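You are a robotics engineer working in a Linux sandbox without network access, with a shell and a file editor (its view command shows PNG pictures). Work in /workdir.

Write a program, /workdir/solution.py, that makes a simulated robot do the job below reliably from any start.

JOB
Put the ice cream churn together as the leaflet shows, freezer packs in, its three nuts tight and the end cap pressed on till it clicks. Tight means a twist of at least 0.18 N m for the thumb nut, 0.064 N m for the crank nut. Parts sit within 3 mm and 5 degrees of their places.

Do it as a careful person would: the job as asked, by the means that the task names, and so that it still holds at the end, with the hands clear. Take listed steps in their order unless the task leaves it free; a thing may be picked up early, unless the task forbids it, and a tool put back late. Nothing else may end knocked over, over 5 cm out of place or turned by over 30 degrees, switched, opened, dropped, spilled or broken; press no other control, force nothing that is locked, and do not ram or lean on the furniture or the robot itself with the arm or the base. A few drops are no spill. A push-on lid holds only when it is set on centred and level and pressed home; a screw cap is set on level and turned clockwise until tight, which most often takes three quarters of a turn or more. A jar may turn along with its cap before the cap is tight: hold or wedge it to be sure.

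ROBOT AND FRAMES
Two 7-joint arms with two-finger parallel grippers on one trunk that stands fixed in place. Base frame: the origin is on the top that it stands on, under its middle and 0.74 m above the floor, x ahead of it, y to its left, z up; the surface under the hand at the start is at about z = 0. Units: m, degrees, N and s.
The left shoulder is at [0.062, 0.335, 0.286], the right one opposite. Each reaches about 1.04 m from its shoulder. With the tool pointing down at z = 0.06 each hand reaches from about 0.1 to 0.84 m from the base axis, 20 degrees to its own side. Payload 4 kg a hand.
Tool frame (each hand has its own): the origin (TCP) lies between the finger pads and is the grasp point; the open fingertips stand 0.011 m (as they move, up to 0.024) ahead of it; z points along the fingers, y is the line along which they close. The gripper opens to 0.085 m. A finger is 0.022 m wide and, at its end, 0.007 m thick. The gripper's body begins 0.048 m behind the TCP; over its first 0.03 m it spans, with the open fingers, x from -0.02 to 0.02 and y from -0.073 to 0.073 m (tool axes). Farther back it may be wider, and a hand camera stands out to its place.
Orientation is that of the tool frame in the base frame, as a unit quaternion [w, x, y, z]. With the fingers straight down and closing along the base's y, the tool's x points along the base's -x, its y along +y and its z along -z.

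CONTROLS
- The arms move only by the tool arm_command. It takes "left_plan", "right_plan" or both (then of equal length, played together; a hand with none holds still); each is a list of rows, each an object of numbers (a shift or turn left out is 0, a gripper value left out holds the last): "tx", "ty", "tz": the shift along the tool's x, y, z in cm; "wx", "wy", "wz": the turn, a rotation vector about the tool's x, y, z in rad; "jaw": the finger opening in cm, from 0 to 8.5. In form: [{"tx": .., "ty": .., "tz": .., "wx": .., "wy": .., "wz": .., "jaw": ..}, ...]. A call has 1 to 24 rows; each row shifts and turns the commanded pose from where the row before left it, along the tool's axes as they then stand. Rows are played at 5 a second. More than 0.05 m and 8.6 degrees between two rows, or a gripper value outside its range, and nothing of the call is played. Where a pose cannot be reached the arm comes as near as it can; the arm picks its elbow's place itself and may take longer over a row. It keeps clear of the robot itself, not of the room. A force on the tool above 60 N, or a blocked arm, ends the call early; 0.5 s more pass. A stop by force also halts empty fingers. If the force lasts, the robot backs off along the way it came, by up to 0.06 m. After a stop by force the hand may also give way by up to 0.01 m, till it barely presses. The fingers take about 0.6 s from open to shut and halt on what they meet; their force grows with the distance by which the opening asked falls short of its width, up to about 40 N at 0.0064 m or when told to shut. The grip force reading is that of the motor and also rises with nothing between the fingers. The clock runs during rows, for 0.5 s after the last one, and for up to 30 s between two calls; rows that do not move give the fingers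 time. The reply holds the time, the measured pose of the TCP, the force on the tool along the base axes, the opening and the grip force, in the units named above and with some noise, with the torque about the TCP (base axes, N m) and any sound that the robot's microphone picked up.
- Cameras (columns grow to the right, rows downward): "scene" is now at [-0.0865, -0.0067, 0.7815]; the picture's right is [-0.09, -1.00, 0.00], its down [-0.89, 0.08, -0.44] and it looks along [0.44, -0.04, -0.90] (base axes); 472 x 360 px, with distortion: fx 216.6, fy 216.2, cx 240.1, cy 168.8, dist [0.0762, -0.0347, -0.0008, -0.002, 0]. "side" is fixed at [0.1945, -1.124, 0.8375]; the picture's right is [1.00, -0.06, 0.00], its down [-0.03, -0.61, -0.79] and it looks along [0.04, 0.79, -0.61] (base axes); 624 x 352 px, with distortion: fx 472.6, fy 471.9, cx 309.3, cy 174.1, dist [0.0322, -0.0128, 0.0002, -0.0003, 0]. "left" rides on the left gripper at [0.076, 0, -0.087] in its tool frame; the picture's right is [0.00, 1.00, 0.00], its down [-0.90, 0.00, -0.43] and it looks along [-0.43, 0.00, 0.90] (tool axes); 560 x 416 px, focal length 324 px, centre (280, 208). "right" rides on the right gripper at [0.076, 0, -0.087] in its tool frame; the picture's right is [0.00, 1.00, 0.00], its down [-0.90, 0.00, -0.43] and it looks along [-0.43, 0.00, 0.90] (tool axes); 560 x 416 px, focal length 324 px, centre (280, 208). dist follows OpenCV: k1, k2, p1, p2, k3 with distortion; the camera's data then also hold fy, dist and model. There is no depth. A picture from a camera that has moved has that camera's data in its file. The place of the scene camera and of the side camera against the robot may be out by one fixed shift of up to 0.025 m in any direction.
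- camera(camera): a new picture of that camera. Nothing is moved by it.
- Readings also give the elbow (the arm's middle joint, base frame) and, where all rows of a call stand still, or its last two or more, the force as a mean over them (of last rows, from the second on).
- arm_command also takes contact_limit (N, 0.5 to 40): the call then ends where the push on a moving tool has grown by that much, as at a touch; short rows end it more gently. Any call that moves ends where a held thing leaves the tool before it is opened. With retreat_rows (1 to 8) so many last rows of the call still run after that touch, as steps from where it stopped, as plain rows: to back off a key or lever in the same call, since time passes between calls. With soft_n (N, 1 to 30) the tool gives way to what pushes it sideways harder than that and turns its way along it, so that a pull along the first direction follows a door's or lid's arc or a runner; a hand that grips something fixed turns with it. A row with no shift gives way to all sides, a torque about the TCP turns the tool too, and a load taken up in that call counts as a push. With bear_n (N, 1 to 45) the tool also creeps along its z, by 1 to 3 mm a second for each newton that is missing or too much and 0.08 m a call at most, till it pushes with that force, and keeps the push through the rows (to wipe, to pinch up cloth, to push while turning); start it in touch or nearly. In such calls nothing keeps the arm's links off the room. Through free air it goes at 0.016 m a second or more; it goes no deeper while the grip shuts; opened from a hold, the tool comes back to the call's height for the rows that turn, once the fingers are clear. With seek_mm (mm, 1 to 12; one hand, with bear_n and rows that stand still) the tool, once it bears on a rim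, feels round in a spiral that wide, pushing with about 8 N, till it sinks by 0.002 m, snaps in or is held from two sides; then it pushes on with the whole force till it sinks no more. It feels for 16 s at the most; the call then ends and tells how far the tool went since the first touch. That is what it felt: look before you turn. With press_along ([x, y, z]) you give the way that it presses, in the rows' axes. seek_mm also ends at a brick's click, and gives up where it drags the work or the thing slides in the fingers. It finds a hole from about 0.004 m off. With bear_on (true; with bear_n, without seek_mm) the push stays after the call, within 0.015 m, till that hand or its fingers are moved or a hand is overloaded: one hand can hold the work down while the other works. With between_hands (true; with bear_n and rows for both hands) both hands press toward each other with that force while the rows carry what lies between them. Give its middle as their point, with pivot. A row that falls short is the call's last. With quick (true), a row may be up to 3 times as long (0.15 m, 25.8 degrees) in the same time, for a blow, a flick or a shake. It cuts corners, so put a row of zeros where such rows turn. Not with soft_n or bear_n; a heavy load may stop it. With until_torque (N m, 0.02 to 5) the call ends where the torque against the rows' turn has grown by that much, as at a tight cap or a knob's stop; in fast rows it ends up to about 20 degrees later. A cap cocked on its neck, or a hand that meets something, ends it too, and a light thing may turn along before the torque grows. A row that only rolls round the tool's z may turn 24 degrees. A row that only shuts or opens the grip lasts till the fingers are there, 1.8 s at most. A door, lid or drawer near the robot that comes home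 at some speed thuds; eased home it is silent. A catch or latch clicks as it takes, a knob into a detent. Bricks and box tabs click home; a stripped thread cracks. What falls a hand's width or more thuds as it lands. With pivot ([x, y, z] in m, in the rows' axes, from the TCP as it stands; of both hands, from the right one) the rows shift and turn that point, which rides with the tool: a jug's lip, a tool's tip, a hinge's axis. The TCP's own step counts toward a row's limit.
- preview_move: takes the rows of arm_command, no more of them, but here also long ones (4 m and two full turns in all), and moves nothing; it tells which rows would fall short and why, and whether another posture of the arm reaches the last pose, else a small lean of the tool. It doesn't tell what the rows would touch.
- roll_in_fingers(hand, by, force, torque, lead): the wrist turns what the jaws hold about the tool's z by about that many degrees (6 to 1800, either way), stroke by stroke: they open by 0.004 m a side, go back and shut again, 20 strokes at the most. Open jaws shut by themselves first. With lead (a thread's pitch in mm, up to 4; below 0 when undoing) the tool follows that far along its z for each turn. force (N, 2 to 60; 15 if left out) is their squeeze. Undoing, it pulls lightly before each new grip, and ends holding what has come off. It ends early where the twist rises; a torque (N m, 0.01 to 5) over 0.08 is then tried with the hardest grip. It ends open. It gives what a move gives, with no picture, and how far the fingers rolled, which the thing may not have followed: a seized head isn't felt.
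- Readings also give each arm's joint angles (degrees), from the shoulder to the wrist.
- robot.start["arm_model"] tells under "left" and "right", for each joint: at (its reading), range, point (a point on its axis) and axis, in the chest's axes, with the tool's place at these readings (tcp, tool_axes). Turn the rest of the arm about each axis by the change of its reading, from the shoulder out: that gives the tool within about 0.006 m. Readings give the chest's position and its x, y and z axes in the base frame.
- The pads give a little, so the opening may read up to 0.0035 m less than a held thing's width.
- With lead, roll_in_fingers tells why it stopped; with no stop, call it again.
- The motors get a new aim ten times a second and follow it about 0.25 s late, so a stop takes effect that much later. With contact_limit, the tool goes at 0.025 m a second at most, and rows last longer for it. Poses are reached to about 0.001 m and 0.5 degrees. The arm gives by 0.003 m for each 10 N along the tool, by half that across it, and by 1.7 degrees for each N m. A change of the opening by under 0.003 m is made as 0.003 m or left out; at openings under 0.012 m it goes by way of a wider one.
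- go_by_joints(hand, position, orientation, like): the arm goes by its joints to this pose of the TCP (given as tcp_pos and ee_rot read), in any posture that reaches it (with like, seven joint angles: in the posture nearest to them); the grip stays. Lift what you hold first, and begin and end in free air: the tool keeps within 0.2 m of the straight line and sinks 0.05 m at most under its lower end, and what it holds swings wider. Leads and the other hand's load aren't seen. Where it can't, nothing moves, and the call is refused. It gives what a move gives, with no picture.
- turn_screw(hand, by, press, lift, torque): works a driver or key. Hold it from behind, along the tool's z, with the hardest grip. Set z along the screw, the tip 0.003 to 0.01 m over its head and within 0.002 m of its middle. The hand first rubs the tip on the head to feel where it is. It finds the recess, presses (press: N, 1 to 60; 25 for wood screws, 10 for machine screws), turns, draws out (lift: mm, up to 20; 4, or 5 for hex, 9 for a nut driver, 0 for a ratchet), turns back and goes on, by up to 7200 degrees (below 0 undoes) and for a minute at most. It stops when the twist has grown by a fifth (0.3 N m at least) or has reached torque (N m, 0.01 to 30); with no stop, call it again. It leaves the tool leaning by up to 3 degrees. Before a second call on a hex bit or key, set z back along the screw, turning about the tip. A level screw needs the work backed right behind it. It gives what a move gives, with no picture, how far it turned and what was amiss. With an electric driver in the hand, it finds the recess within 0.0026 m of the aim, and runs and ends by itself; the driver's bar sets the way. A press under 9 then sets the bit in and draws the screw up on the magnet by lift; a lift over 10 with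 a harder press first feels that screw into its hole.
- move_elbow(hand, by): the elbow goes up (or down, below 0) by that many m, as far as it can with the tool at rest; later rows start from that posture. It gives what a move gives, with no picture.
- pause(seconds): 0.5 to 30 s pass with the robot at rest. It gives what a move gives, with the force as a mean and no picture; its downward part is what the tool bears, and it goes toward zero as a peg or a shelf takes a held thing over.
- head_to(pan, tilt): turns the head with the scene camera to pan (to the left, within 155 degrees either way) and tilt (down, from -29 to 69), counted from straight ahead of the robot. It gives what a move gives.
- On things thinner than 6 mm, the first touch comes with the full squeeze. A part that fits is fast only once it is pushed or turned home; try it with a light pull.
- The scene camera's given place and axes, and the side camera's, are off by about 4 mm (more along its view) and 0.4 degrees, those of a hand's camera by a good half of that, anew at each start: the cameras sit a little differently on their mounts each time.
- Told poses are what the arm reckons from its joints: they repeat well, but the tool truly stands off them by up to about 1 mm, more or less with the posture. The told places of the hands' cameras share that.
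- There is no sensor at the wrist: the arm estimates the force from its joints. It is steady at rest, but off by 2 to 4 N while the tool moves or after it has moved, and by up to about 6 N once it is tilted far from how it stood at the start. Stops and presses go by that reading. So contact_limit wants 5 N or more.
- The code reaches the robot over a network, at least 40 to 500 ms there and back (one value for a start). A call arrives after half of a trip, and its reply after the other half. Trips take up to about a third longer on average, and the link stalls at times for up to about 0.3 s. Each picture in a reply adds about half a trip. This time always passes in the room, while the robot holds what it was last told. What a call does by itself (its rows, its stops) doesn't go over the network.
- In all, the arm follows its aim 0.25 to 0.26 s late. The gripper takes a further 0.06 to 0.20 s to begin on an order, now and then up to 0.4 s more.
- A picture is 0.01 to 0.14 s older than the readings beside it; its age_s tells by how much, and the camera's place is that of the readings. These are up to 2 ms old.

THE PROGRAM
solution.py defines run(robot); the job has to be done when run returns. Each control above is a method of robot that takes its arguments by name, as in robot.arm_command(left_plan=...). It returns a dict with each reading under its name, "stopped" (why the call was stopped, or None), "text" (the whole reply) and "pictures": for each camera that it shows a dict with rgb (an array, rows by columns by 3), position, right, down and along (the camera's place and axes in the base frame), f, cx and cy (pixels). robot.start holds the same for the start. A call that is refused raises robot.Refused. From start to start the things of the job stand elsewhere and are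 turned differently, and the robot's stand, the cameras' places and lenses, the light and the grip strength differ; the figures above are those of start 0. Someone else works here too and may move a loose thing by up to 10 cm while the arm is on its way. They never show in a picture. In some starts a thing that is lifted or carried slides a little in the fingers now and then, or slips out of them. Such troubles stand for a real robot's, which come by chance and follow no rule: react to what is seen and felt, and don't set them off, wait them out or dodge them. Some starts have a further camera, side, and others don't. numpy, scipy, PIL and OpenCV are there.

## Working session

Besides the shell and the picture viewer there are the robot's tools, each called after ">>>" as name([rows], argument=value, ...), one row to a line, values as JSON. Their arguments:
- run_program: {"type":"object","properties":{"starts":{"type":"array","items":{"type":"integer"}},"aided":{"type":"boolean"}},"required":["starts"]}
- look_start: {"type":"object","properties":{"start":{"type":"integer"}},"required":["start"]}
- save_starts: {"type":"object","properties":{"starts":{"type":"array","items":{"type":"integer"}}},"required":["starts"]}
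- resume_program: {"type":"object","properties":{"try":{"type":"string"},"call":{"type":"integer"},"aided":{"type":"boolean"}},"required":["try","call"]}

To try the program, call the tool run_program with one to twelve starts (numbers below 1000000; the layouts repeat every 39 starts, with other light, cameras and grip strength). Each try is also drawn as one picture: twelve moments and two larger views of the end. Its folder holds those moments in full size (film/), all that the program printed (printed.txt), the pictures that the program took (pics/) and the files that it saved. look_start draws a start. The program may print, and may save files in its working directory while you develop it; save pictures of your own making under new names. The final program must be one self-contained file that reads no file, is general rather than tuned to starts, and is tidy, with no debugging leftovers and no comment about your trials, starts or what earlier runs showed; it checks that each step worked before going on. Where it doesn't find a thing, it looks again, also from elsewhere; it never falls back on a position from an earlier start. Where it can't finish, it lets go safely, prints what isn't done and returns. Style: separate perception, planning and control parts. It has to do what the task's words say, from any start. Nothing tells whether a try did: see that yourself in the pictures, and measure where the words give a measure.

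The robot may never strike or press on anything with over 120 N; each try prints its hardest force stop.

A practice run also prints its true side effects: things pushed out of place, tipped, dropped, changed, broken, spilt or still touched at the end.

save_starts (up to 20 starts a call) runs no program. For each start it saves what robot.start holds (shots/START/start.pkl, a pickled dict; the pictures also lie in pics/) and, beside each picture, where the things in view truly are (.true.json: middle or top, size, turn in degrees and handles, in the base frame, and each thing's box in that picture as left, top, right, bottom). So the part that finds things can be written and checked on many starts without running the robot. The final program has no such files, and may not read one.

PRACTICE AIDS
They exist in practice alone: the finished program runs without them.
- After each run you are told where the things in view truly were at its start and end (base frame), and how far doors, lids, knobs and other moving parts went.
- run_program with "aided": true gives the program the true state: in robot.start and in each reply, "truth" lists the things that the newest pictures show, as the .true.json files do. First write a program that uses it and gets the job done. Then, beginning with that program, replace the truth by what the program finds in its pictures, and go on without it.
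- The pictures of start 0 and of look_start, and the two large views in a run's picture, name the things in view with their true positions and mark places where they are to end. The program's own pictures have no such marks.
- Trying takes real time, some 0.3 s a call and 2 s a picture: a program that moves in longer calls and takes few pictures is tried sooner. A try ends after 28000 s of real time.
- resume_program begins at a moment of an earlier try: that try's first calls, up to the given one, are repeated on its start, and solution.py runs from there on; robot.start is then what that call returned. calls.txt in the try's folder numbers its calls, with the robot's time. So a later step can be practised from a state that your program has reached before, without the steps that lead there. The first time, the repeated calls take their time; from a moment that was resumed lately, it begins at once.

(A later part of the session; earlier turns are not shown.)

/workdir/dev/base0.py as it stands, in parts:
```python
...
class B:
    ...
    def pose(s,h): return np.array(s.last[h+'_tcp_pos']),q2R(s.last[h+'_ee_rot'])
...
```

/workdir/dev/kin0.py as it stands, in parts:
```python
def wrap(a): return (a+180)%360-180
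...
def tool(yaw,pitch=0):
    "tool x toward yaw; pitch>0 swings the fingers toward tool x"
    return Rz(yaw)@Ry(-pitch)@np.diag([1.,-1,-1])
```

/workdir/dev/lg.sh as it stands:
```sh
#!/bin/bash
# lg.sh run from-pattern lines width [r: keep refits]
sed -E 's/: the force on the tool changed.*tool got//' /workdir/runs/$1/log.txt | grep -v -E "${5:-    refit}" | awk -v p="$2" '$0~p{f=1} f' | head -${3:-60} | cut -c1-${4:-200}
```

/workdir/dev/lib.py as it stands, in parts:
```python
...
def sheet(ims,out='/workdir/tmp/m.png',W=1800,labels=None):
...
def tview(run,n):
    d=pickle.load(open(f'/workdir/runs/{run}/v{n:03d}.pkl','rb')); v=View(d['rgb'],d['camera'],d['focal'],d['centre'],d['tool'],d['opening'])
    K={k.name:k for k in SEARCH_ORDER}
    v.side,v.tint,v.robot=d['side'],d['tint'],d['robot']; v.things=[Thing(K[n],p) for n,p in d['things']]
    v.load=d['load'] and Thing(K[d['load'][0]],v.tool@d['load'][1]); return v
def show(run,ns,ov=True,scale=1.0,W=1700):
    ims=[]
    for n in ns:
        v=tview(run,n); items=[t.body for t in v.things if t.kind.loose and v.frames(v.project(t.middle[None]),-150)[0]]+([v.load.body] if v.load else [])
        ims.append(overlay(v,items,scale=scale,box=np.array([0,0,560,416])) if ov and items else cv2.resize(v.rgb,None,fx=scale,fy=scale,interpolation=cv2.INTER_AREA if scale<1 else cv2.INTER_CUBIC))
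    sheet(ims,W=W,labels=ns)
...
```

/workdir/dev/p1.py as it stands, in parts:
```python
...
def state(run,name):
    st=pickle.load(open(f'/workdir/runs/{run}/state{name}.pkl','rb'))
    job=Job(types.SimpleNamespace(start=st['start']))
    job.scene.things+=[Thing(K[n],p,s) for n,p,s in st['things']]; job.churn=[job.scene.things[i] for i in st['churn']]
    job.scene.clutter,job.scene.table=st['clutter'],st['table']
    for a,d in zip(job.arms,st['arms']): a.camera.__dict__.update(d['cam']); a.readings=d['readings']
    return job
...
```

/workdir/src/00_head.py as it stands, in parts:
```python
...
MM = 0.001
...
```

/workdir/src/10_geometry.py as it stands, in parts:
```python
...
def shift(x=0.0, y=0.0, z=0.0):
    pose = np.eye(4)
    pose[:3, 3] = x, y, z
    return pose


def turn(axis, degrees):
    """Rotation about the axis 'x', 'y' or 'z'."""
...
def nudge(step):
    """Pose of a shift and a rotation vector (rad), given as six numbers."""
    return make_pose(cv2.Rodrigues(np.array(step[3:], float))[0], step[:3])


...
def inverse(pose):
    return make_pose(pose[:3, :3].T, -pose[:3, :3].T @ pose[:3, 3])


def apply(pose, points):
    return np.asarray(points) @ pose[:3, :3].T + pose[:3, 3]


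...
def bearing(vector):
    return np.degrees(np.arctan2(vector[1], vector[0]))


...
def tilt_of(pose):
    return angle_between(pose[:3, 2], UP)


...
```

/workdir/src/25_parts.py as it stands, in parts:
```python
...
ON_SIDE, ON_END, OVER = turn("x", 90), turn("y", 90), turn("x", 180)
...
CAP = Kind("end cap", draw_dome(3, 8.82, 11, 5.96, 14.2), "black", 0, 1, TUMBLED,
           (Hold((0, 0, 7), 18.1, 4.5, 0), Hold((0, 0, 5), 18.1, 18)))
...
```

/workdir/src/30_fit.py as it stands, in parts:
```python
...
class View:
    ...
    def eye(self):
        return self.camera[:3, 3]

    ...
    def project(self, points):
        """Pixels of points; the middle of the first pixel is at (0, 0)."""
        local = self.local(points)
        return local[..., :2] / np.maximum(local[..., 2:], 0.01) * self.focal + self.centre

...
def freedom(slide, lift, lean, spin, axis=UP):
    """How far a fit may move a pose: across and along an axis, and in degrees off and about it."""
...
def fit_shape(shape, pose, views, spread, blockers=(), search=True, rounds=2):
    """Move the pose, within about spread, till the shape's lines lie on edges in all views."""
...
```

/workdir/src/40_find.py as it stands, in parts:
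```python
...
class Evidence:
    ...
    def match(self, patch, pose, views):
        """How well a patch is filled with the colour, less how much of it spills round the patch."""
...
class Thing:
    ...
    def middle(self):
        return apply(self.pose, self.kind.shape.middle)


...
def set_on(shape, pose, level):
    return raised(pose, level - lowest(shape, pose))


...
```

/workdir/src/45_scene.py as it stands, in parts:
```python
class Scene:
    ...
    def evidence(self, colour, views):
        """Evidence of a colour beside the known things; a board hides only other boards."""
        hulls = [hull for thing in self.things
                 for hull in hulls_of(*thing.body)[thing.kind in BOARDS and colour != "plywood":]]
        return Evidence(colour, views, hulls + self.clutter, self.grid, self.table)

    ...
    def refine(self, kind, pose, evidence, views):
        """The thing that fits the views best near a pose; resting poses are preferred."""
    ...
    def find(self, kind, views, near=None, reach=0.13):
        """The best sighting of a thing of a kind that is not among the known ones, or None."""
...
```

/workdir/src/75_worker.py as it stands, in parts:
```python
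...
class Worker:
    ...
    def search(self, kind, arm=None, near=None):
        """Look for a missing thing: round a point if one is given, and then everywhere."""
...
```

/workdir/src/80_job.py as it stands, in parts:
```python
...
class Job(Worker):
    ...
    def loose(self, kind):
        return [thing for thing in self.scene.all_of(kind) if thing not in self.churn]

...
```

View /workdir/runs/018_start58/film.png

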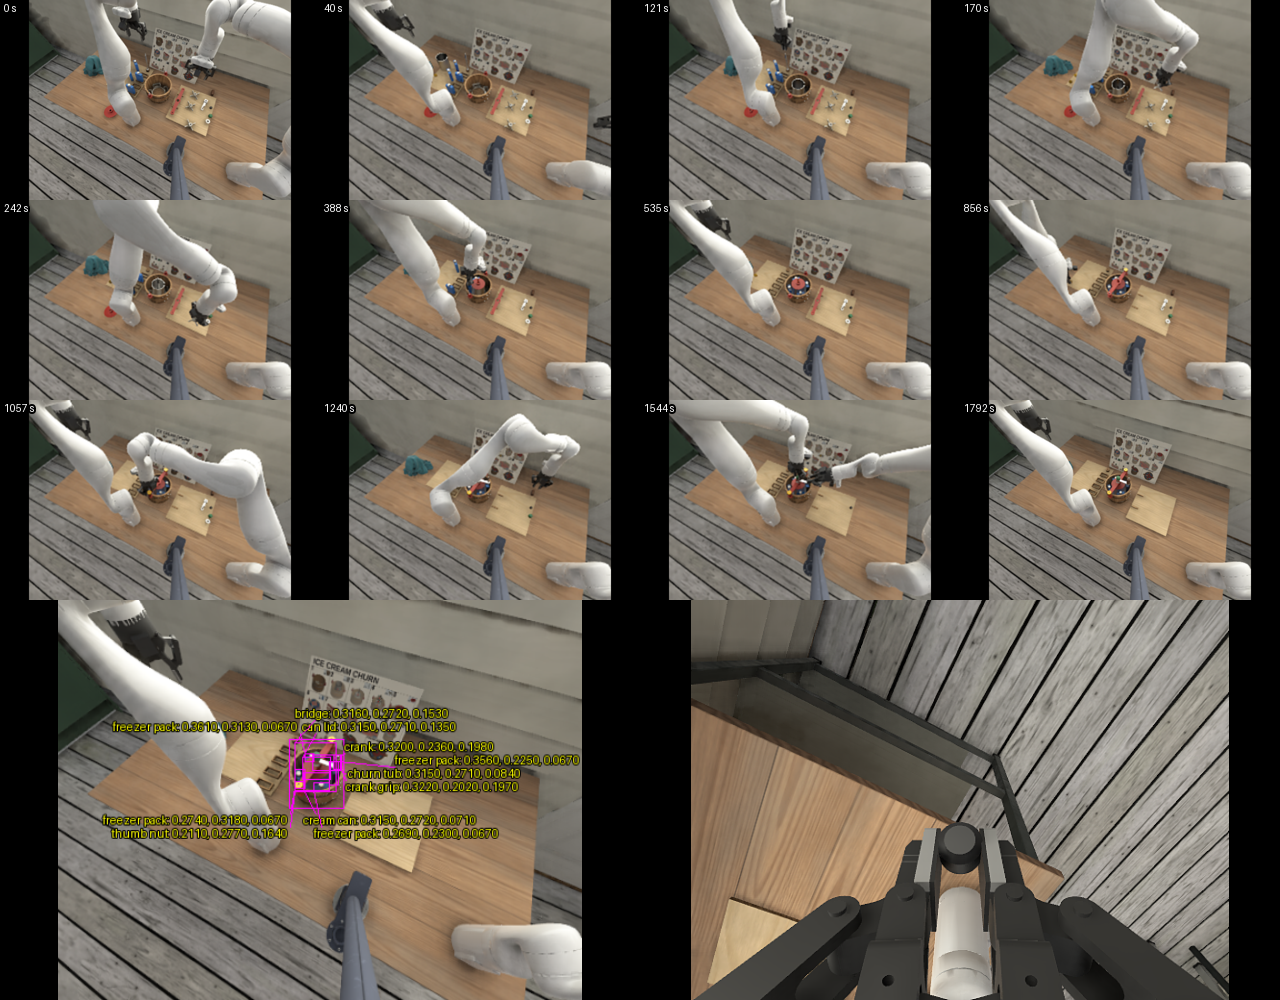

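```bash
cd /workdir/dev; export OMP_NUM_THREADS=1 OPENBLAS_NUM_THREADS=1; sed -n 60,90p lib.py; python - <<'E'
from lib import *
ims=[]
for run,ns in (('018_start43',(93,94,95,96,97,98,99)),('018_start58',(119,120))):
  for n in ns:
    v=tview(run,n); t=v.load or [t for t in v.things if t.kind is CAP][0]
    c=v.project(t.middle[None])[0].astype(int); r=int(0.022*v.focal/np.linalg.norm(t.middle-v.eye))
    im=v.rgb[max(c[1]-r,0):c[1]+r,max(c[0]-r,0):c[0]+r]; im=(255*(im/255.)**0.55).astype(np.uint8)
    ims.append(cv2.resize(im,(300,300),interpolation=cv2.INTER_CUBIC))
sheet(ims,W=1520,labels=[93,94,95,96,97,98,99,119,120])
E
```

```text
        ims.append(overlay(v,items,scale=scale,box=np.array([0,0,560,416])) if ov and items else cv2.resize(v.rgb,None,fx=scale,fy=scale,interpolation=cv2.INTER_AREA if scale<1 else cv2.INTER_CUBIC))
    sheet(ims,W=W,labels=ns)
def zoom(run,n,name=None,size=400,pad=25,ov=True,pose=None):
    v=tview(run,n); c=[t for t in v.things if t.kind.name==name]
    t=min(c,key=lambda t:gap(t.pose,v.tool)) if c else v.load
    if pose is not None: t=Thing(t.kind,pose)
    p=v.project(apply(t.pose,t.kind.shape.corners)); box=np.r_[np.maximum(p.min(0)-pad,0),np.minimum(p.max(0)+pad,[560,416])].astype(int)
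    if ov: return overlay(v,[t.body],box=box,size=size)
    im=v.rgb[box[1]:box[3],box[0]:box[2]]; s=size/max(im.shape[:2]); return cv2.resize(im,None,fx=s,fy=s,interpolation=cv2.INTER_CUBIC)
def sub(f,a,b,n=1):
    f='/workdir/src/'+f; s=open(f).read(); assert s.count(a)>=1,(f,a); assert n==0 or s.count(a)==n,(f,a,s.count(a)); open(f,'w').write(s.replace(a,b))
def crop(run,n,p,r=0.04,size=300):
    v=tview(run,n) if isinstance(n,int) else n; p=np.array(p,float); u=v.project(p[None])[0]; h=r*v.focal/np.linalg.norm(v.camera[:3,3]-p)
    if not(0<u[0]<560 and 0<u[1]<416): return None
    s=size/(2*h); return cv2.warpAffine(v.rgb,np.array([[s,0,size/2-s*u[0]],[0,s,size/2-s*u[1]]]),(size,size),flags=cv2.INTER_CUBIC)
def crops(run,ns,p,r=0.04,size=300): return [(n,im) for n in ns if (im:=crop(run,n,p,r,size)) is not None]
def csheet(items,W=1500): sheet([i for _,i in items],labels=[n for n,_ in items],W=W)
```

View /workdir/tmp/m.png

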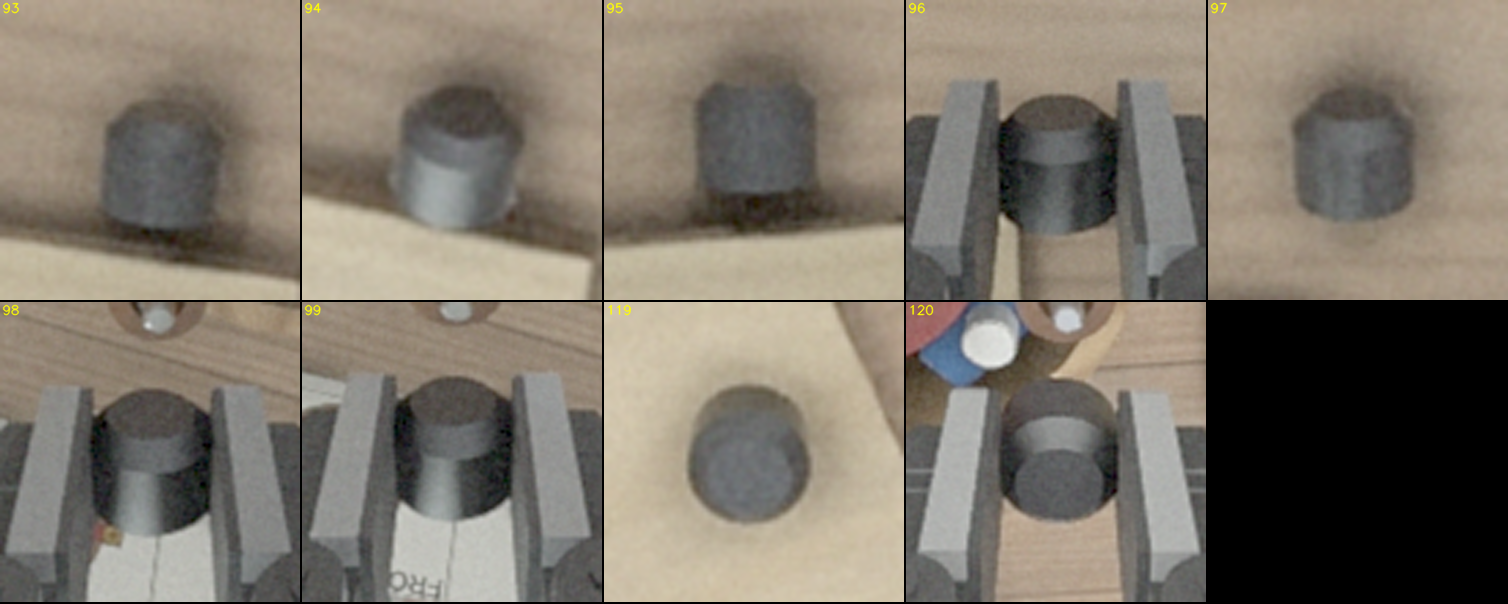

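```bash
cd /workdir; cat src/30_fit.py; sed -n '/^class Shape/,$p' src/10_geometry.py
```

```text
# ======================================================================================
# Perception: fitting shapes to the edges in pictures
# ======================================================================================

class View:
    """A picture with the pose of its camera (x right, y down, z along the view)."""

    def __init__(self, rgb, camera, focal, centre, tool=None, opening=0.0):
        self.rgb, self.camera, self.focal, self.centre = rgb, camera, focal, np.array(centre)
        self.tool, self.opening = tool, opening
        self.tint, self.robot = None, []

    @property
    def eye(self):
        return self.camera[:3, 3]

    def local(self, points):
        return (points - self.eye) @ self.camera[:3, :3]

    def project(self, points):
        """Pixels of points; the middle of the first pixel is at (0, 0)."""
        local = self.local(points)
        return local[..., :2] / np.maximum(local[..., 2:], 0.01) * self.focal + self.centre

    def ray(self, pixel):
        return unit(self.camera[:3, :3] @ np.r_[(pixel - self.centre) / self.focal, 1])

    def at_height(self, pixel, height):
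        ray = self.ray(pixel)
        return self.eye + ray * (height - self.eye[2]) / min(ray[2], -0.05)

    def frames(self, pixels, margin=0):
        size = np.array(self.rgb.shape[1::-1])
        return ((pixels >= margin) & (pixels <= size - 1 - margin)).all(-1)

    def hidden(self, points, bodies, slack=1.5 * MM):
        """Which points lie behind one of the bodies, given as (shape, pose)."""
        covered = np.zeros(len(points), bool)
        for shape, pose in bodies:
            eye = apply(inverse(pose), self.eye)
            rays = apply(inverse(pose), points) - eye
            reach = np.linalg.norm(rays, axis=1)
            along = np.clip(rays @ (shape.middle - eye) / reach ** 2, 0, 1)
            miss = np.linalg.norm(eye + along[:, None] * rays - shape.middle, axis=1)
            near = np.flatnonzero((miss < shape.radius) & ~covered)
            if not len(near):
                continue
            a, b, c = (shape.triangles - eye).transpose(1, 0, 2)
            planes = np.stack([np.cross(b, c), np.cross(c, a), np.cross(a, b)])
            volume = (planes[0] * a).sum(1)
            front = volume < -1e-13
            planes = (planes[:, front] / volume[front, None]).astype(np.float32)
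            u, v, w = planes @ rays[near].T.astype(np.float32)
            beyond = (reach[near] / (reach[near] - slack)).astype(np.float32)
            covered[near] = ((np.minimum(np.minimum(u, v), w) >= 0) & (u + v + w > beyond)).any(0)
        return covered


class Contours:
    """The lines of a shape that show in a view, and the edge strength found across them."""

    STEP = 0.5
    PLAIN = 0.12

    def __init__(self, shape, pose, view, blockers, reach, most=500):
        points, tangents = shape.contours(apply(inverse(pose), view.eye))
        points, tangents = apply(pose, points), tangents @ pose[:3, :3].T
        pixels = view.project(points)
        length = np.linalg.norm(view.project(points + shape.spacing * tangents) - pixels, axis=1)
        share = np.minimum(length / 2.5, 1) * view.frames(pixels, 3)
        share *= min(1, 2 * most / max(share.sum(), 1))
        keep = np.flatnonzero(np.diff(np.floor(np.cumsum(share)), prepend=0) > 0)
        keep = keep[~view.hidden(points[keep], [(shape, pose), *blockers])]
        points, tangents, self.pixels = points[keep], tangents[keep], pixels[keep]
        along = unit(view.project(points + 1e-4 * tangents) - self.pixels)
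        self.normals = along[:, ::-1] * [-1, 1]
        self.points, self.view = points, view
        local = view.local(points)
        slope = np.c_[self.normals, -(self.normals * local[:, :2]).sum(1) / local[:, 2]]
        slope = (slope * view.focal / local[:, 2:]) @ view.camera[:3, :3].T
        lever = points - apply(pose, shape.middle)
        self.jacobian = np.c_[slope, np.cross(lever, slope)]
        self.strength = self._strength(view.rgb, along, reach)

    def _strength(self, rgb, along, reach):
        """Contrast of edges parallel to each line, at half-pixel steps across it."""
        offsets = np.arange(-reach - 1, reach + 1.1, self.STEP)
        if not len(along):
            return np.zeros((0, len(offsets) - 4), np.float32)
        line = self.pixels[:, None] + offsets[:, None] * self.normals[:, None]
        grid = np.concatenate([line + k * along[:, None] for k in (-1.2, 0, 1.2)])
        colours = cv2.remap(rgb, grid.astype(np.float32), None, cv2.INTER_CUBIC,
                            borderMode=cv2.BORDER_REPLICATE).astype(np.float32)
        before, on, after = colours.reshape(3, len(along), -1, 3)
        mean = (before + on + after) / 3
        mix = np.float32([[0.33, 0.9, 0.5], [0.34, -0.9, 0.5], [0.33, 0, -1]])
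        across = (((mean[:, 3:-1] - mean[:, 1:-3]) @ mix) ** 2).sum(-1)
        lengthwise = ((((after - before)[:, 2:-2] / 2.4) @ mix) ** 2).sum(-1)
        level = mean.mean((1, 2))[:, None] + 25
        return np.sqrt(np.maximum(across - 2 * lengthwise, 0)) / level * 4


def softened(strength):
    return strength / (strength + Contours.PLAIN)


def search_step(strength, jacobian, spread, random):
    """The pose step, within spread, that lays the lines on the most edges (cross-entropy search)."""
    count, width = strength.shape
    rows = np.arange(count)[:, None] * width
    value = softened(strength)
    value -= 0.5 * value.mean(1, keepdims=True)
    scaled = (jacobian @ spread / Contours.STEP).astype(np.float32)
    mean, root = np.zeros(spread.shape[1]), np.eye(spread.shape[1])
    for _ in range(5):
        blur = np.sqrt(((scaled @ root) ** 2).sum(1).mean()) / 4
        table = cv2.GaussianBlur(value, (0, 1), max(blur, 0.5), borderType=cv2.BORDER_CONSTANT)
        table[:, [0, -1]] = 0
        steps = mean + random.standard_normal((200, len(mean))) @ root.T
        steps[0] = mean
        columns = np.clip(scaled @ steps.T.astype(np.float32) + width / 2, 0, width - 1)
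        scores = table.ravel()[rows + columns.astype(int)].mean(0) - 0.002 * (steps ** 2).sum(1)
        best = steps[np.argsort(-scores)[:20]]
        mean = best[:8].mean(0)
        root = np.linalg.cholesky((best - mean).T @ (best - mean) / 20 + 0.1 * root @ root.T)
    return mean


def nearest_edges(strength, expected, tolerance):
    """Offset in pixels and weight of the best edge near the expected offset on each line."""
    count, width = strength.shape
    offsets = (np.arange(1, width - 1) - (width - 1) / 2) * Contours.STEP
    left, middle, right = strength[:, :-2], strength[:, 1:-1], strength[:, 2:]
    peaks = (middle >= left) & (middle > right)
    weights = softened(middle) ** 2 * peaks
    weights = weights * np.exp(-0.5 * ((offsets - expected[:, None]) / tolerance) ** 2)
    best = np.arange(count), weights.argmax(1)
    curve = np.minimum(left[best] - 2 * middle[best] + right[best], -1e-6)
    fine = np.clip((left[best] - right[best]) / (2 * curve), -0.5, 0.5)
    return offsets[best[1]] + fine * Contours.STEP, weights[best]


def freedom(slide, lift, lean, spin, axis=UP):
    """How far a fit may move a pose: across and along an axis, and in degrees off and about it."""
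    basis = swing(UP, axis)[:3, :3]
    spread = np.zeros((6, 6))
    spread[:3, :3] = basis * [slide, slide, lift]
    spread[3:, 3:] = basis * np.radians([lean, lean, spin])
    return spread


@dataclass
class Fit:
    pose: np.ndarray
    support: float
    count: int


def fit_shape(shape, pose, views, spread, blockers=(), search=True, rounds=2):
    """Move the pose, within about spread, till the shape's lines lie on edges in all views."""
    random = np.random.default_rng(1)
    start, total = pose, np.zeros(6)
    pivot = shift(*apply(pose, shape.middle))
    support, count = 0.0, 0
    for stage in range(-search, rounds):
        nearest = max(min(np.linalg.norm(pivot[:3, 3] - view.eye) for view in views), 0.05)
        travel = np.abs(spread[:3]).max() + 0.6 * np.abs(spread[3:]).max() * shape.radius
        wide = int(np.clip(2.5 * travel * views[0].focal / nearest, 4, 24))
        lines = [Contours(shape, pose, view, [*blockers, *gripper_bodies(view)],
                          wide if stage < 0 else 4, 250 if stage < 0 else 500) for view in views]
        strength = np.concatenate([line.strength for line in lines])
        jacobian = np.concatenate([line.jacobian for line in lines])
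        count = len(strength)
        if count < 12:
            return Fit(start, 0.0, count)
        if stage < 0:
            total = search_step(strength, jacobian, spread, random)
        else:
            scaled, step = jacobian @ spread, np.zeros(6)
            for tolerance in (1.3, 1.0, 0.7, 0.7):
                offsets, weights = nearest_edges(strength, scaled @ step, tolerance)
                weighted = scaled.T * weights * min(1, 60 / count)
                step = np.linalg.solve(weighted @ scaled + np.eye(6), weighted @ offsets - total)
            total = total + step
            support = float(np.sqrt(weights).mean())
        pose = pivot @ nudge(spread @ total) @ inverse(pivot) @ start
    return Fit(pose, support, count)
class Shape:
    """A rigid body drawn in millimetres, as sharp edges, smooth walls and opaque triangles."""

    def __init__(self):
        self.edges, self.walls, self.triangles, self.hulls = [], [], [], []

    def _loft(self, rings, at, sharp_rings, sharp_sides):
        """Join closed polygons of equal corner count; returns their corners in metres."""
        rings = [apply(at, ring) * MM for ring in rings]
        for ring, sharp in zip(rings, sharp_rings):
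            if sharp:
                self.edges += zip(ring, np.roll(ring, -1, axis=0))
        for a, b in zip(rings, rings[1:]):
            a_next, b_next = np.roll(a, -1, axis=0), np.roll(b, -1, axis=0)
            self.triangles += [*zip(a, a_next, b_next), *zip(a, b_next, b)]
            if sharp_sides and abs((a[0] - b[0]) @ at[:3, 2]) > 0.1 * MM:
                self.edges += zip(a, b)
        return rings

    def lathe(self, profile, at=np.eye(4), sides=32, smooth=()):
        """Body of revolution; the profile (radius, height) runs outward, up and inward again."""
        angles = np.linspace(0, 2 * np.pi, sides, endpoint=False)
        rings = [np.c_[r * np.cos(angles), r * np.sin(angles), np.full(sides, z)]
                 for r, z in profile]
        sharp = [r > 0 and i not in smooth for i, (r, _) in enumerate(profile)]
        rings = self._loft(rings, at, sharp, False)
        for (r0, z0), (r1, z1), a, b in zip(profile, profile[1:], rings, rings[1:]):
            if z1 > z0:
                self.walls.append((a.mean(0), b.mean(0), r0 * MM, r1 * MM))
                self.hulls.append(np.r_[a[::2], b[::2]])
        return self

    def tube(self, outer, inner, z0, z1, at=np.eye(4)):
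        """Box with the half sizes outer and a square-cornered hole with the half sizes inner."""
        corners = np.array([(1, 1), (-1, 1), (-1, -1), (1, -1)])
        levels = [(inner, z0), (outer, z0), (outer, z1), (inner, z1), (inner, z0)]
        rings = [np.c_[corners * half, np.full(4, z)] for half, z in levels]
        hollow = max(inner) > 0
        rings = self._loft(rings[:4 + hollow], at, [hollow, True, True, hollow, False], False)
        self.edges += zip(rings[1], rings[2])
        self.hulls.append(np.r_[rings[1], rings[2]])
        return self

    def box(self, half, z0, z1, at=np.eye(4)):
        return self.tube(half, (0, 0), z0, z1, at)

    def prism(self, outline, z0, z1, at=np.eye(4), smooth=False):
        """Extruded polygon that runs anticlockwise and is star-shaped about its middle."""
        outline = np.asarray(outline, float)
        middle = np.tile(outline.mean(0), (len(outline), 1))
        levels = [(middle, z0), (outline, z0), (outline, z1), (middle, z1)]
        rings = [np.c_[ring, np.full(len(ring), z)] for ring, z in levels]
        rings = self._loft(rings, at, [False, True, True, False], not smooth)
        self.hulls.append(np.r_[rings[1], rings[2]])
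        return self

    def finish(self, spacing=1.5):
        """Sample the edges and the surface; returns the shape, ready for use."""
        self.spacing = spacing * MM
        self.triangles = np.array(self.triangles).reshape(-1, 3, 3)
        sides = self.triangles[:, 1:] - self.triangles[:, :1]
        area = np.linalg.norm(np.cross(sides[:, 0], sides[:, 1]), axis=1) / 2
        self.triangles, area = self.triangles[area > 1e-10], area[area > 1e-10]
        self.edge_points, self.edge_tangents = sample_segments(self.edges, self.spacing)
        self.corners = np.unique(self.triangles.reshape(-1, 3).round(6), axis=0)
        random = np.random.default_rng(0)
        count = int(area.sum() / (2 * self.spacing) ** 2)
        chosen = self.triangles[random.choice(len(area), count, p=area / area.sum())]
        inner = np.einsum("nk,nkj->nj", random.dirichlet((1, 1, 1), count), chosen)
        self.surface = np.r_[inner, self.edge_points[::2]]
        self.fine, self.coarse = thinned(self.surface, 2.5 * MM), thinned(self.surface, 10 * MM)
        self.centre = inner.mean(0) if count else np.zeros(3)
        self.low, self.high = self.corners.min(0), self.corners.max(0)
        self.middle = (self.low + self.high) / 2
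        self.radius = np.linalg.norm(self.corners - self.middle, axis=1).max()
        return self

    def contours(self, eye):
        """Points and tangents of all lines that may show from the eye, hidden or not."""
        outlines = []
        for a, b, r0, r1 in self.walls:
            length = np.linalg.norm(b - a)
            axis = (b - a) / length
            height = (eye - a) @ axis
            out = eye - a - height * axis
            cos = (r0 + height * (r1 - r0) / length) / max(np.linalg.norm(out), 1e-9)
            if abs(cos) < 1:
                out = unit(out)
                side = np.sqrt(1 - cos * cos) * np.cross(axis, out)
                outlines += [(a + r0 * v, b + r1 * v) for v in (cos * out + side, cos * out - side)]
        points, tangents = sample_segments(outlines, self.spacing)
        return np.r_[self.edge_points, points], np.r_[self.edge_tangents, tangents]


def sample_segments(segments, spacing):
    """Evenly spaced points along a list of segments, with their directions."""
    if not len(segments):
        return np.zeros((0, 3)), np.zeros((0, 3))
    segments = np.array(segments)
    spans = segments[:, 1] - segments[:, 0]
    lengths = np.maximum(np.linalg.norm(spans, axis=1), 1e-9)
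    ends = np.cumsum(lengths)
    stations = np.arange(spacing / 2, ends[-1], spacing)
    index = np.searchsorted(ends, stations)
    back = (ends[index] - stations) / lengths[index]
    return segments[index, 1] - back[:, None] * spans[index], unit(spans[index])
```

```bash
cd /workdir/dev; export OMP_NUM_THREADS=1 OPENBLAS_NUM_THREADS=1; cat > c1.py <<'E'
from p1 import *
import re,os
def inhand_views(name):
    out=[]
    for d in sorted(glob.glob('/workdir/runs/01[789]_start*')+glob.glob('/workdir/runs/02*_start*')):
        step=None
        for l in open(d+'/log.txt'):
            if l.startswith('== step'): step=re.match(r'== step \d+ (.*) call',l)[1]
            m=re.match(r'\s+inhand v(\d+)',l)
            if m and step==name: out.append((d.split('/')[-1],int(m[1])))
    return out
if __name__=='__main__':
  for name in sys.argv[1:]:
   for run,n in inhand_views(name):
    v=tview(run,n); t=v.load; res=[]
    for sw in range(0,360,20):
        pv=shift(*t.middle); st=pv@nudge(np.r_[0,0,0,np.radians(sw)*v.tool[:3,1]])@inverse(pv)@t.pose
        ax=v.tool[:3,:3]; spread=np.zeros((6,6)); spread[:3,:3]=ax*[3*MM,.3*MM,3*MM]; spread[3:,3:]=ax*np.radians([.5,6,.5])
        f=fit_shape(t.kind.shape,st,[v],spread); z=ax.T@f.pose[:3,2]; z0=ax.T@t.pose[:3,2]
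        res.append((round(f.support,2),round(wrap(np.degrees(np.arctan2(z[0],-z[2])-np.arctan2(z0[0],-z0[2])),360)),round(np.linalg.norm(apply(f.pose,t.kind.shape.middle)-t.middle)*1000)))
    near=max([r for r in res if abs(r[1])<15],default=None); far=max(r for r in res if abs(r[1])>40)
    print(run,n,near,far)
E
python c1.py 'end cap' | sed 's/np.float64//g'
```

```text
017_start25 92 (0.78, 1, 2) (0.64, 93, 2)
017_start27 97 (0.84, 0, 1) (0.75, -180, 2)
017_start35 88 (0.82, 0, 0) (0.7, -180, 3)
018_start40 88 (0.82, 0, 1) (0.69, 180, 3)
018_start40 90 (0.81, 1, 1) (0.7, -179, 2)
018_start43 96 (0.62, -7, 3) (0.78, 87, 1)
018_start43 98 (0.6, -5, 3) (0.79, 87, 2)
018_start43 99 (0.61, 0, 1) (0.8, 90, 2)
018_start48 114 (0.81, 0, 1) (0.67, -177, 2)
018_start48 116 (0.74, 1, 1) (0.64, 92, 2)
018_start51 99 (0.71, 1, 1) (0.63, -116, 1)
018_start55 105 (0.79, -6, 2) (0.71, -159, 5)
018_start55 107 (0.84, 1, 1) (0.74, -179, 2)
018_start55 108 (0.84, 0, 1) (0.73, -180, 3)
018_start58 120 (0.78, 1, 1) (0.71, -179, 3)
018_start60 98 (0.8, 0, 1) (0.69, 89, 2)
018_start68 107 (0.78, 0, 0) (0.67, -132, 11)
018_start68 109 (0.79, 1, 1) (0.65, 91, 2)
```

```bash
cd /workdir/dev; export OMP_NUM_THREADS=1 OPENBLAS_NUM_THREADS=1; for k in 'thumb nut' 'crank nut' bushing 'crank grip'; do echo $k; python c1.py "$k" | sed 's/np.float64//g; s/[(),]//g' | awk '{d=$3-$6; if(d<0.06) print; n++} END{print n}'; done; python - <<'E'
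from p1 import *
run='018_start43'; job=state(run,'18'); sc=job.scene; cap=job.loose(CAP)[0]; sc.things.remove(cap)
for ns,c in (([93],[.168,-.23,.008]),([95],[.168,-.23,.008]),([93,94],[.168,-.23,.008]),([93,94,95],[.168,-.23,.008]),([97],[.151,-.201,.008])):
    vs=[tview(run,n) for n in ns]; ev=sc.evidence('black',vs); out=[]
    for rest in (np.eye(4),ON_SIDE,OVER):
        best=None
        for yaw in range(0,360 if rest is ON_SIDE else 1,20):
            p=set_on(CAP.shape,shift(*c)@turn('z',yaw)@shift(*-apply(rest,CAP.shape.middle))@rest,0)
            t=sc.refine(CAP,p,ev,vs)
            if not best or t.score>best.score: best=t
        f=fit_shape(CAP.shape,best.pose,vs,freedom(1e-4,1e-4,.1,.1),search=False)
        out.append(f'{tilt_of(best.pose):.0f}/{bearing(best.pose[:3,2]):.0f}: {best.score:.3f} sup {f.support:.3f} m {ev.match(CAP.patch,best.pose,vs):.2f}')
    t=sc.find(CAP,vs,np.array(c)); print(ns,out,'find',round(tilt_of(t.pose)),round(t.score,3))
E
```

```text
thumb nut
75
crank nut
23
bushing
19
crank grip
017_start25 81 0.69 0 1 0.66 -180 1
017_start27 78 0.76 0 1 0.74 -179 1
017_start27 79 0.78 -3 0 0.76 178 1
017_start27 80 0.78 -2 0 0.76 178 0
017_start27 81 0.82 -2 0 0.8 178 0
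017_start27 83 0.77 0 1 0.75 -180 1
017_start35 74 0.73 0 1 0.7 -180 1
018_start40 76 0.7 0 1 0.66 -180 1
018_start43 81 0.63 0 0 0.64 -179 1
018_start46 82 0.8 4 1 0.78 -175 1
018_start46 87 0.55 -11 1 0.51 166 2
018_start46 92 0.34 3 2 0.37 -85 2
018_start46 97 0.21 0 4 0.25 -179 1
018_start48 97 0.72 0 0 0.7 -180 1
018_start48 98 0.71 3 1 0.69 -176 1
018_start48 99 0.7 3 0 0.66 -177 1
018_start48 100 0.72 4 0 0.72 -176 0
018_start48 102 0.7 0 1 0.68 -180 1
018_start51 87 0.7 1 4 0.76 -179 4
018_start55 90 0.7 0 1 0.69 -179 1
018_start55 91 0.67 2 0 0.66 -177 0
018_start55 92 0.68 3 1 0.65 -177 1
018_start58 95 0.74 1 2 0.74 -179 2
018_start58 99 0.76 0 0 0.75 -180 0
018_start58 103 0.76 0 0 0.76 -180 0
018_start58 107 0.75 0 1 0.73 180 1
018_start60 85 0.81 0 1 0.81 180 1
018_start60 86 0.73 1 1 0.71 -179 1
018_start63 76 0.75 0 1 0.75 -180 1
018_start68 93 0.68 0 2 0.66 -180 2
30
[93] ['0/119: 0.539 sup 0.542 m 0.47', '89/177: 0.738 sup 0.666 m 0.80', '179/-41: 0.516 sup 0.516 m 0.53'] find 90 0.696
[95] ['0/-107: 0.675 sup 0.563 m 0.75', '91/178: 0.709 sup 0.610 m 0.81', '180/16: 0.655 sup 0.586 m 0.76'] find 0 0.686
[93, 94] ['0/-20: 0.613 sup 0.515 m 0.69', '89/177: 0.698 sup 0.671 m 0.70', '171/-68: 0.586 sup 0.549 m 0.68'] find 90 0.663
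[93, 94, 95] ['5/4: 0.612 sup 0.528 m 0.71', '89/177: 0.705 sup 0.645 m 0.74', '180/-70: 0.580 sup 0.500 m 0.69'] find 23 0.643
[97] ['0/17: 0.694 sup 0.546 m 0.81', '89/-180: 0.792 sup 0.739 m 0.80', '180/-27: 0.650 sup 0.540 m 0.80'] find 0 0.712
```

```bash
cd /workdir; echo "### 44"; dev/lg.sh 018_start44 "step 12" 130 190 '    refit|  close|  plan'; 
```

```text
### 44
== step 12 thumb nut call 282 t 617 real 887 rss 211
  update v50 thumb nut True [-0.3 -0.2 0.0][-0.0 -0.0 -0.0] tilt 2.99e-05 score 0.86
  grip 291 w 25.1 [0.7 -0.6 0.3][-0.0 0.1 0.0]
  inhand v51 [-1.1 0.1 1.0][0.0 -0.6 0.0] sup 0.724 140
  # 298 arm_ l {'contact_limit': 7} F [-1.8 0.7 1.9]  stopped in row 2 (left hand)
  lower True short 8.29 [-1.0 -0.1 8.3][-0.0 0.2 0.0]
  inhand v52 [-0.1 0.1 -0.0][0.0 -0.5 0.0] sup 0.715 135
  roll (540 False) True [-0.4 1.0 -1.0][0.3 -0.5 -0.1] z 193 t 696
  roll (540 False) True [-0.7 0.4 -1.2][0.4 0.3 -0.5] z 190 t 743
  roll (540 False) True [-0.5 0.3 -1.6][0.2 -0.3 -0.1] z 188 t 790
  roll (540 False) True [0.2 0.1 -1.1][0.2 0.5 -0.1] z 187 t 837
  # 312 roll l {'by': 540, 'force': 15, 'torque': 0.22, 'lead': 1.0} F [-1.3 0.2 1.7]  fingers rolled: 265.0|strokes: 4|stopped: the twist at the wrist rose to the torque asked for
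  roll (265 True) True [0.0 1.3 -1.7][-0.3 -0.3 -48.9] z 182 t 870
  # 315 roll l {'by': 60, 'force': 15, 'torque': 0.29700000000000004, 'lead': 1.0} F [-0.1 0.3 1.5]  fingers rolled: 60.0|strokes: 3
  roll (60 False) True [-0.4 0.6 -0.3][0.1 -0.2 -59.2] z 184 t 886
  measure v58 thumb nut [0.3 0.6 -0.9][0.3 -0.0 0.0] sup 0.703 109
== step 13 thumb nut call 317 t 888 real 1383 rss 211
  update v59 thumb nut True [-0.9 0.3 -0.0][-0.0 0.0 -0.0] tilt 3.88e-05 score 0.846
  grip 323 w 26 [-0.7 -0.7 -0.0][0.2 0.1 0.3]
  inhand v60 [-0.5 0.0 0.1][-0.0 -0.1 -0.0] sup 0.699 148
  # 331 arm_ l {'contact_limit': 7} F [1.4 -0.5 3.0]  stopped in row 2 (left hand)
  lower False short 9.25 [0.2 -0.5 9.2][-0.0 0.1 -0.0]
  inhand v61 [0.0 0.0 0.0][-0.0 0.0 -0.0] sup 0.702 148
  # 338 arm_ l {'contact_limit': 7} F [0.4 0.2 1.5]  stopped in row 2 (left hand)
  lower False short 9.4 [0.4 0.3 9.4][-0.0 -0.1 -0.0]
  # 339 arm_ l {'bear_n': 9, 'seek_mm': 3} F [7.3 1.4 5.0]  the left tool went since the first touch: [-0.0033, -0.0108, -0.0016]
  press 9 False [-4.6 -11.3 -5.6][-0.0 -0.6 -0.5] [6.9 1.4 0.3]
  # 341 arm_ l {'contact_limit': 7} F [3.4 0.6 0.7]  stopped in row 4 (left hand)
  lower True short 3.7 [-4.0 -11.1 3.7][-0.3 -0.5 -0.0]
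  inhand v62 [-1.0 -0.0 -1.7][-0.0 0.3 -0.0] sup 0.687 148
  roll (540 False) True [-0.6 0.6 -2.6][-1.7 -0.4 180.0] z 185 t 974
  roll (540 False) True [-12.3 -12.9 0.7][0.5 0.7 -17.5] z 189 t 1.04e+03
  # 349 roll l {'by': 540, 'force': 15, 'torque': 0.22, 'lead': 1.0} F [-0.8 -0.1 2.1]  fingers rolled: 0.0|strokes: 0|stopped: the grip shut on nothing
  roll (0 False) True [1.5 3.9 -2.2][-1.6 -0.0 -179.7] z 184 t 1.08e+03
  TROUBLE 349 v64 the thumb nut has fallen off
  TROUBLE 422 v96 the thumb nut is nowhere to be seen
== step 13 thumb nut call 422 t 1185 real 1783 rss 271
  TROUBLE 486 v124 the thumb nut is nowhere to be seen
== step 13 thumb nut call 486 t 1289 real 1864 rss 279
  TROUBLE 550 v152 the thumb nut is nowhere to be seen
== step 13 thumb nut call 550 t 1394 real 1943 rss 280
  TROUBLE 614 v180 the thumb nut is nowhere to be seen
== step 13 thumb nut call 614 t 1498 real 2025 rss 284
  TROUBLE 678 v208 the thumb nut is nowhere to be seen
== step 13 thumb nut call 678 t 1603 real 2108 rss 285
  TROUBLE 742 v236 the thumb nut is nowhere to be seen
== step 13 thumb nut call 742 t 1708 real 2188 rss 285
  TROUBLE 806 v264 the thumb nut is nowhere to be seen
== end 808 t 1821 real 2276 rss 291
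```

```bash
cd /workdir; python - <<'E'
import glob,re
for d in sorted(glob.glob('runs/01[78]_start*')):
    txt=open(d+'/log.txt').read()
    for part in re.split(r'(?m)^== step ',txt)[1:]:
        name=re.match(r'\d+ (.*) call',part)[1]
        if 'nut' not in name: continue
        ev=[]
        for l in part.split('\n'):
            if m:=re.match(r'  lower (\w+) short (\S+) \[(\S+) (\S+)',l): ev.append(f'L{m[2]}')
            if m:=re.search(r'contact_limit.*F \[\S+ \S+ (\S+)\].*row (\d+)',l): ev.append(f'r{m[2]}F{m[1]}')
            if m:=re.match(r'  roll \((\S+) (\w+)\) \w+ \[(\S+) (\S+) (\S+)\].* z (\S+)',l): ev.append(f'{m[1]}{"T" if m[2]=="True" else ""}@{m[6]}'+(f'({m[3]},{m[4]})' if abs(float(m[3]))+abs(float(m[4]))>3 else ''))
            if m:=re.match(r'  press',l): ev.append('seek')
            if 'TROUBLE' in l: ev.append('!')
        if any(e[0]=='L' for e in ev): print(d[5:8],d[14:],name[0],' '.join(ev))
E
```

```text
017 23 t r3F2.1 L5.72 540@188 540@187 540@186 540@183 22T@184 2T@184
017 25 t r3F1.8 L8.64 540@192 540@190 540@188 540@187 224T@184 2T@184
017 25 t r7F3.2 r4F1.6 L4.86 540@188 540@186 540@185 540@183 11T@184 2T@184
017 25 c r4F1.1 L6.56 540@218 540@216 540@215(-2.2,-1.3) 540@214 12T@213 3T@213
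017 27 t r3F-1.1 L6 540@190 540@187 540@185 540@184 11T@185 60@184
017 27 t r6F-0.8 r2F1.7 L6.11 540@190 540@187 540@188 540@184 11T@184 60@185
017 27 c r6F0.2 r6F2.1 L6.77 540@216 540@216 540@213 540@212 12T@212 2T@211
017 33 t r6F0.4 L2.97 350@185 ! r3F1.0
017 33 t r7F-0.6 r3F0.3 L5.43 540@188 540@187 540@185 540@184 119T@185 60@184
017 34 t r3F3.2 L4.66 540@188 540@186 540@184 540@182 11T@185 60@184
017 34 t r5F1.6 L3.48 540@187 540@184 540@183 540@183 8T@184 60@184
017 35 t r2F0.9 L8.66 540@193(-1.8,1.5) 540@189 540@188 540@187 159T@184 60@183
017 35 t r2F0.4 L8.46 540@193 540@190 540@189 540@187 91T@184 60@184
017 35 c r6F1.9 r5F2.6 L7.2 540@218 540@216 540@216 540@213 12T@212 9T@211
018 40 t r6F0.2 r3F0.6 L5.52 540@189 540@187 540@185 540@184 2T@185 1T@185
018 40 t r7F2.3 r3F1.8 L5.06 540@188 540@186 540@185 540@183 11T@184 1T@184
018 40 c r4F1.7 L6.33 540@218 540@216 540@214 540@212 11T@212 2T@212
018 43 t r4F2.4 L5.44 540@190 540@188 540@188 540@185 11T@184 60@184
018 43 t r3F1.4 L5.59 540@190 540@186 540@187 540@185 11T@183 60@184
018 43 c r7F0.7 r5F0.1 L5.67 540@217 540@215 540@213 505T@211 2T@212
018 44 t r2F1.9 L8.29 540@193 540@190 540@188 540@187 265T@182 60@184
018 44 t r2F3.0 L9.25 r2F1.5 L9.4 seek r4F0.7 L3.7 540@185 540@189(-12.3,-12.9) 0@184(1.5,3.9) ! !
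018 46 t r2F1.9 L8.66 540@193 540@190 540@189 540@186 171T@183 2T@184
018 46 t r6F0.8 r4F0.6 L5.42 540@189 540@186 540@184 540@184 31T@184 27T@184
018 48 t r4F1.4 L4.58 540@188 540@186 540@184 540@182 2T@184 2T@184
018 48 t r5F-2.8 L4.8 210@192 !
018 48 t r3F0.6 L5.65 540@188 540@187 540@187 540@184 31T@183 1T@184
018 48 c r4F0.9 L6.87 540@218 540@215 540@215 540@213 12T@212 12T@212
018 51 t r3F-0.1 L5.99 540@189 540@187 540@185 540@184 11T@184 60@184
018 51 t r7F0.5 r4F0.7 L4.95 540@188 540@188 540@185 540@184 11T@184 2T@184
018 51 c r4F-1.8 L6.19 540@216 540@215 540@215 540@213 22T@213 2T@213
018 55 t r5F1.7 L5.36 540@188 540@187 540@185(0.3,-2.9) 540@184(1.2,-3.4) 2T@184 2T@184
018 55 t r3F2.1 L8.52 540@195 540@190 540@188 540@186 283T@183 1T@184
018 55 c r4F2.7 L6.19 540@216 540@216 540@215 540@213 12T@212 3T@212
018 58 t r5F2.0 L4.29 540@189 540@188 540@185 540@184 11T@184 60@185
018 58 t r6F3.1 r5F0.7 L4.47 540@188 540@186 540@185 540@183 11T@184 29T@184
018 58 c r4F1.1 L6.13 540@217(-1.9,2.0) 540@215 540@213 540@212 12T@212 2T@212
018 60 t r4F2.0 L5.31 540@189 540@185 540@185 540@184 11T@184 1T@183
018 60 t r3F0.8 L8.58 540@192 540@189 540@189 540@188 201T@184 1T@184
018 60 c r4F-0.5 L7.8 540@218 540@217 540@216(-1.2,-2.0) 540@215 12T@211 2T@211
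018 63 t r2F-0.4 L5.1 540@188 540@186 540@185 540@183 2T@184 60@184
018 63 t r3F0.4 L5.26 540@189 540@186 540@185 540@183 2T@184 2T@184
018 68 t r4F0.7 L5.12 540@189 540@186 540@185 540@183 2T@184 2T@184
018 68 t r2F1.4 L8.67 540@192 540@190 540@188 540@186 223T@184 2T@184
018 68 c r3F0.1 L6.99 540@217 540@216 540@214(-2.2,2.2) 540@213 12T@212 2T@212
```

```bash
cd /workdir/dev; export OMP_NUM_THREADS=1 OPENBLAS_NUM_THREADS=1; grep -E 'refit v6[0-4]' ../runs/018_start44/log.txt | cut -c1-150; python - <<'E'
from lib import *
show('018_start44',[52,60,62,63,64,65],ov=False,scale=0.9,W=1600)
E
```

```text
    refit v60 tub [0.0 -0.3 -0.0][-0.0 0.0 0.1] sup 0.65 194
    refit v60 can [0.0 0.0 0.0][0.0 0.0 0.0] sup 0 1
    refit v60 shaft [-0.2 0.3 0.0][-0.0 -0.0 1.3] sup 0.701 73
    refit v60 bridge [-0.1 -0.1 0.0][-0.0 0.0 -0.3] sup 0.683 169
    refit v61 tub [0.0 -0.1 -0.0][-0.0 0.0 0.1] sup 0.626 191
    refit v61 can [0.0 0.0 0.0][0.0 0.0 0.0] sup 0 6
    refit v61 shaft [0.0 -0.2 -0.0][-0.0 -0.0 -3.0] sup 0.726 57
    refit v61 bridge [0.1 -0.1 -0.0][-0.0 0.0 -0.1] sup 0.714 170
    refit v63 tub [-0.1 -4.2 0.0][0.0 0.0 -1.6] sup 0.263 231
    refit v64 tub [3.8 -4.0 -0.0][0.0 -0.0 0.2] sup 0.235 264
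```

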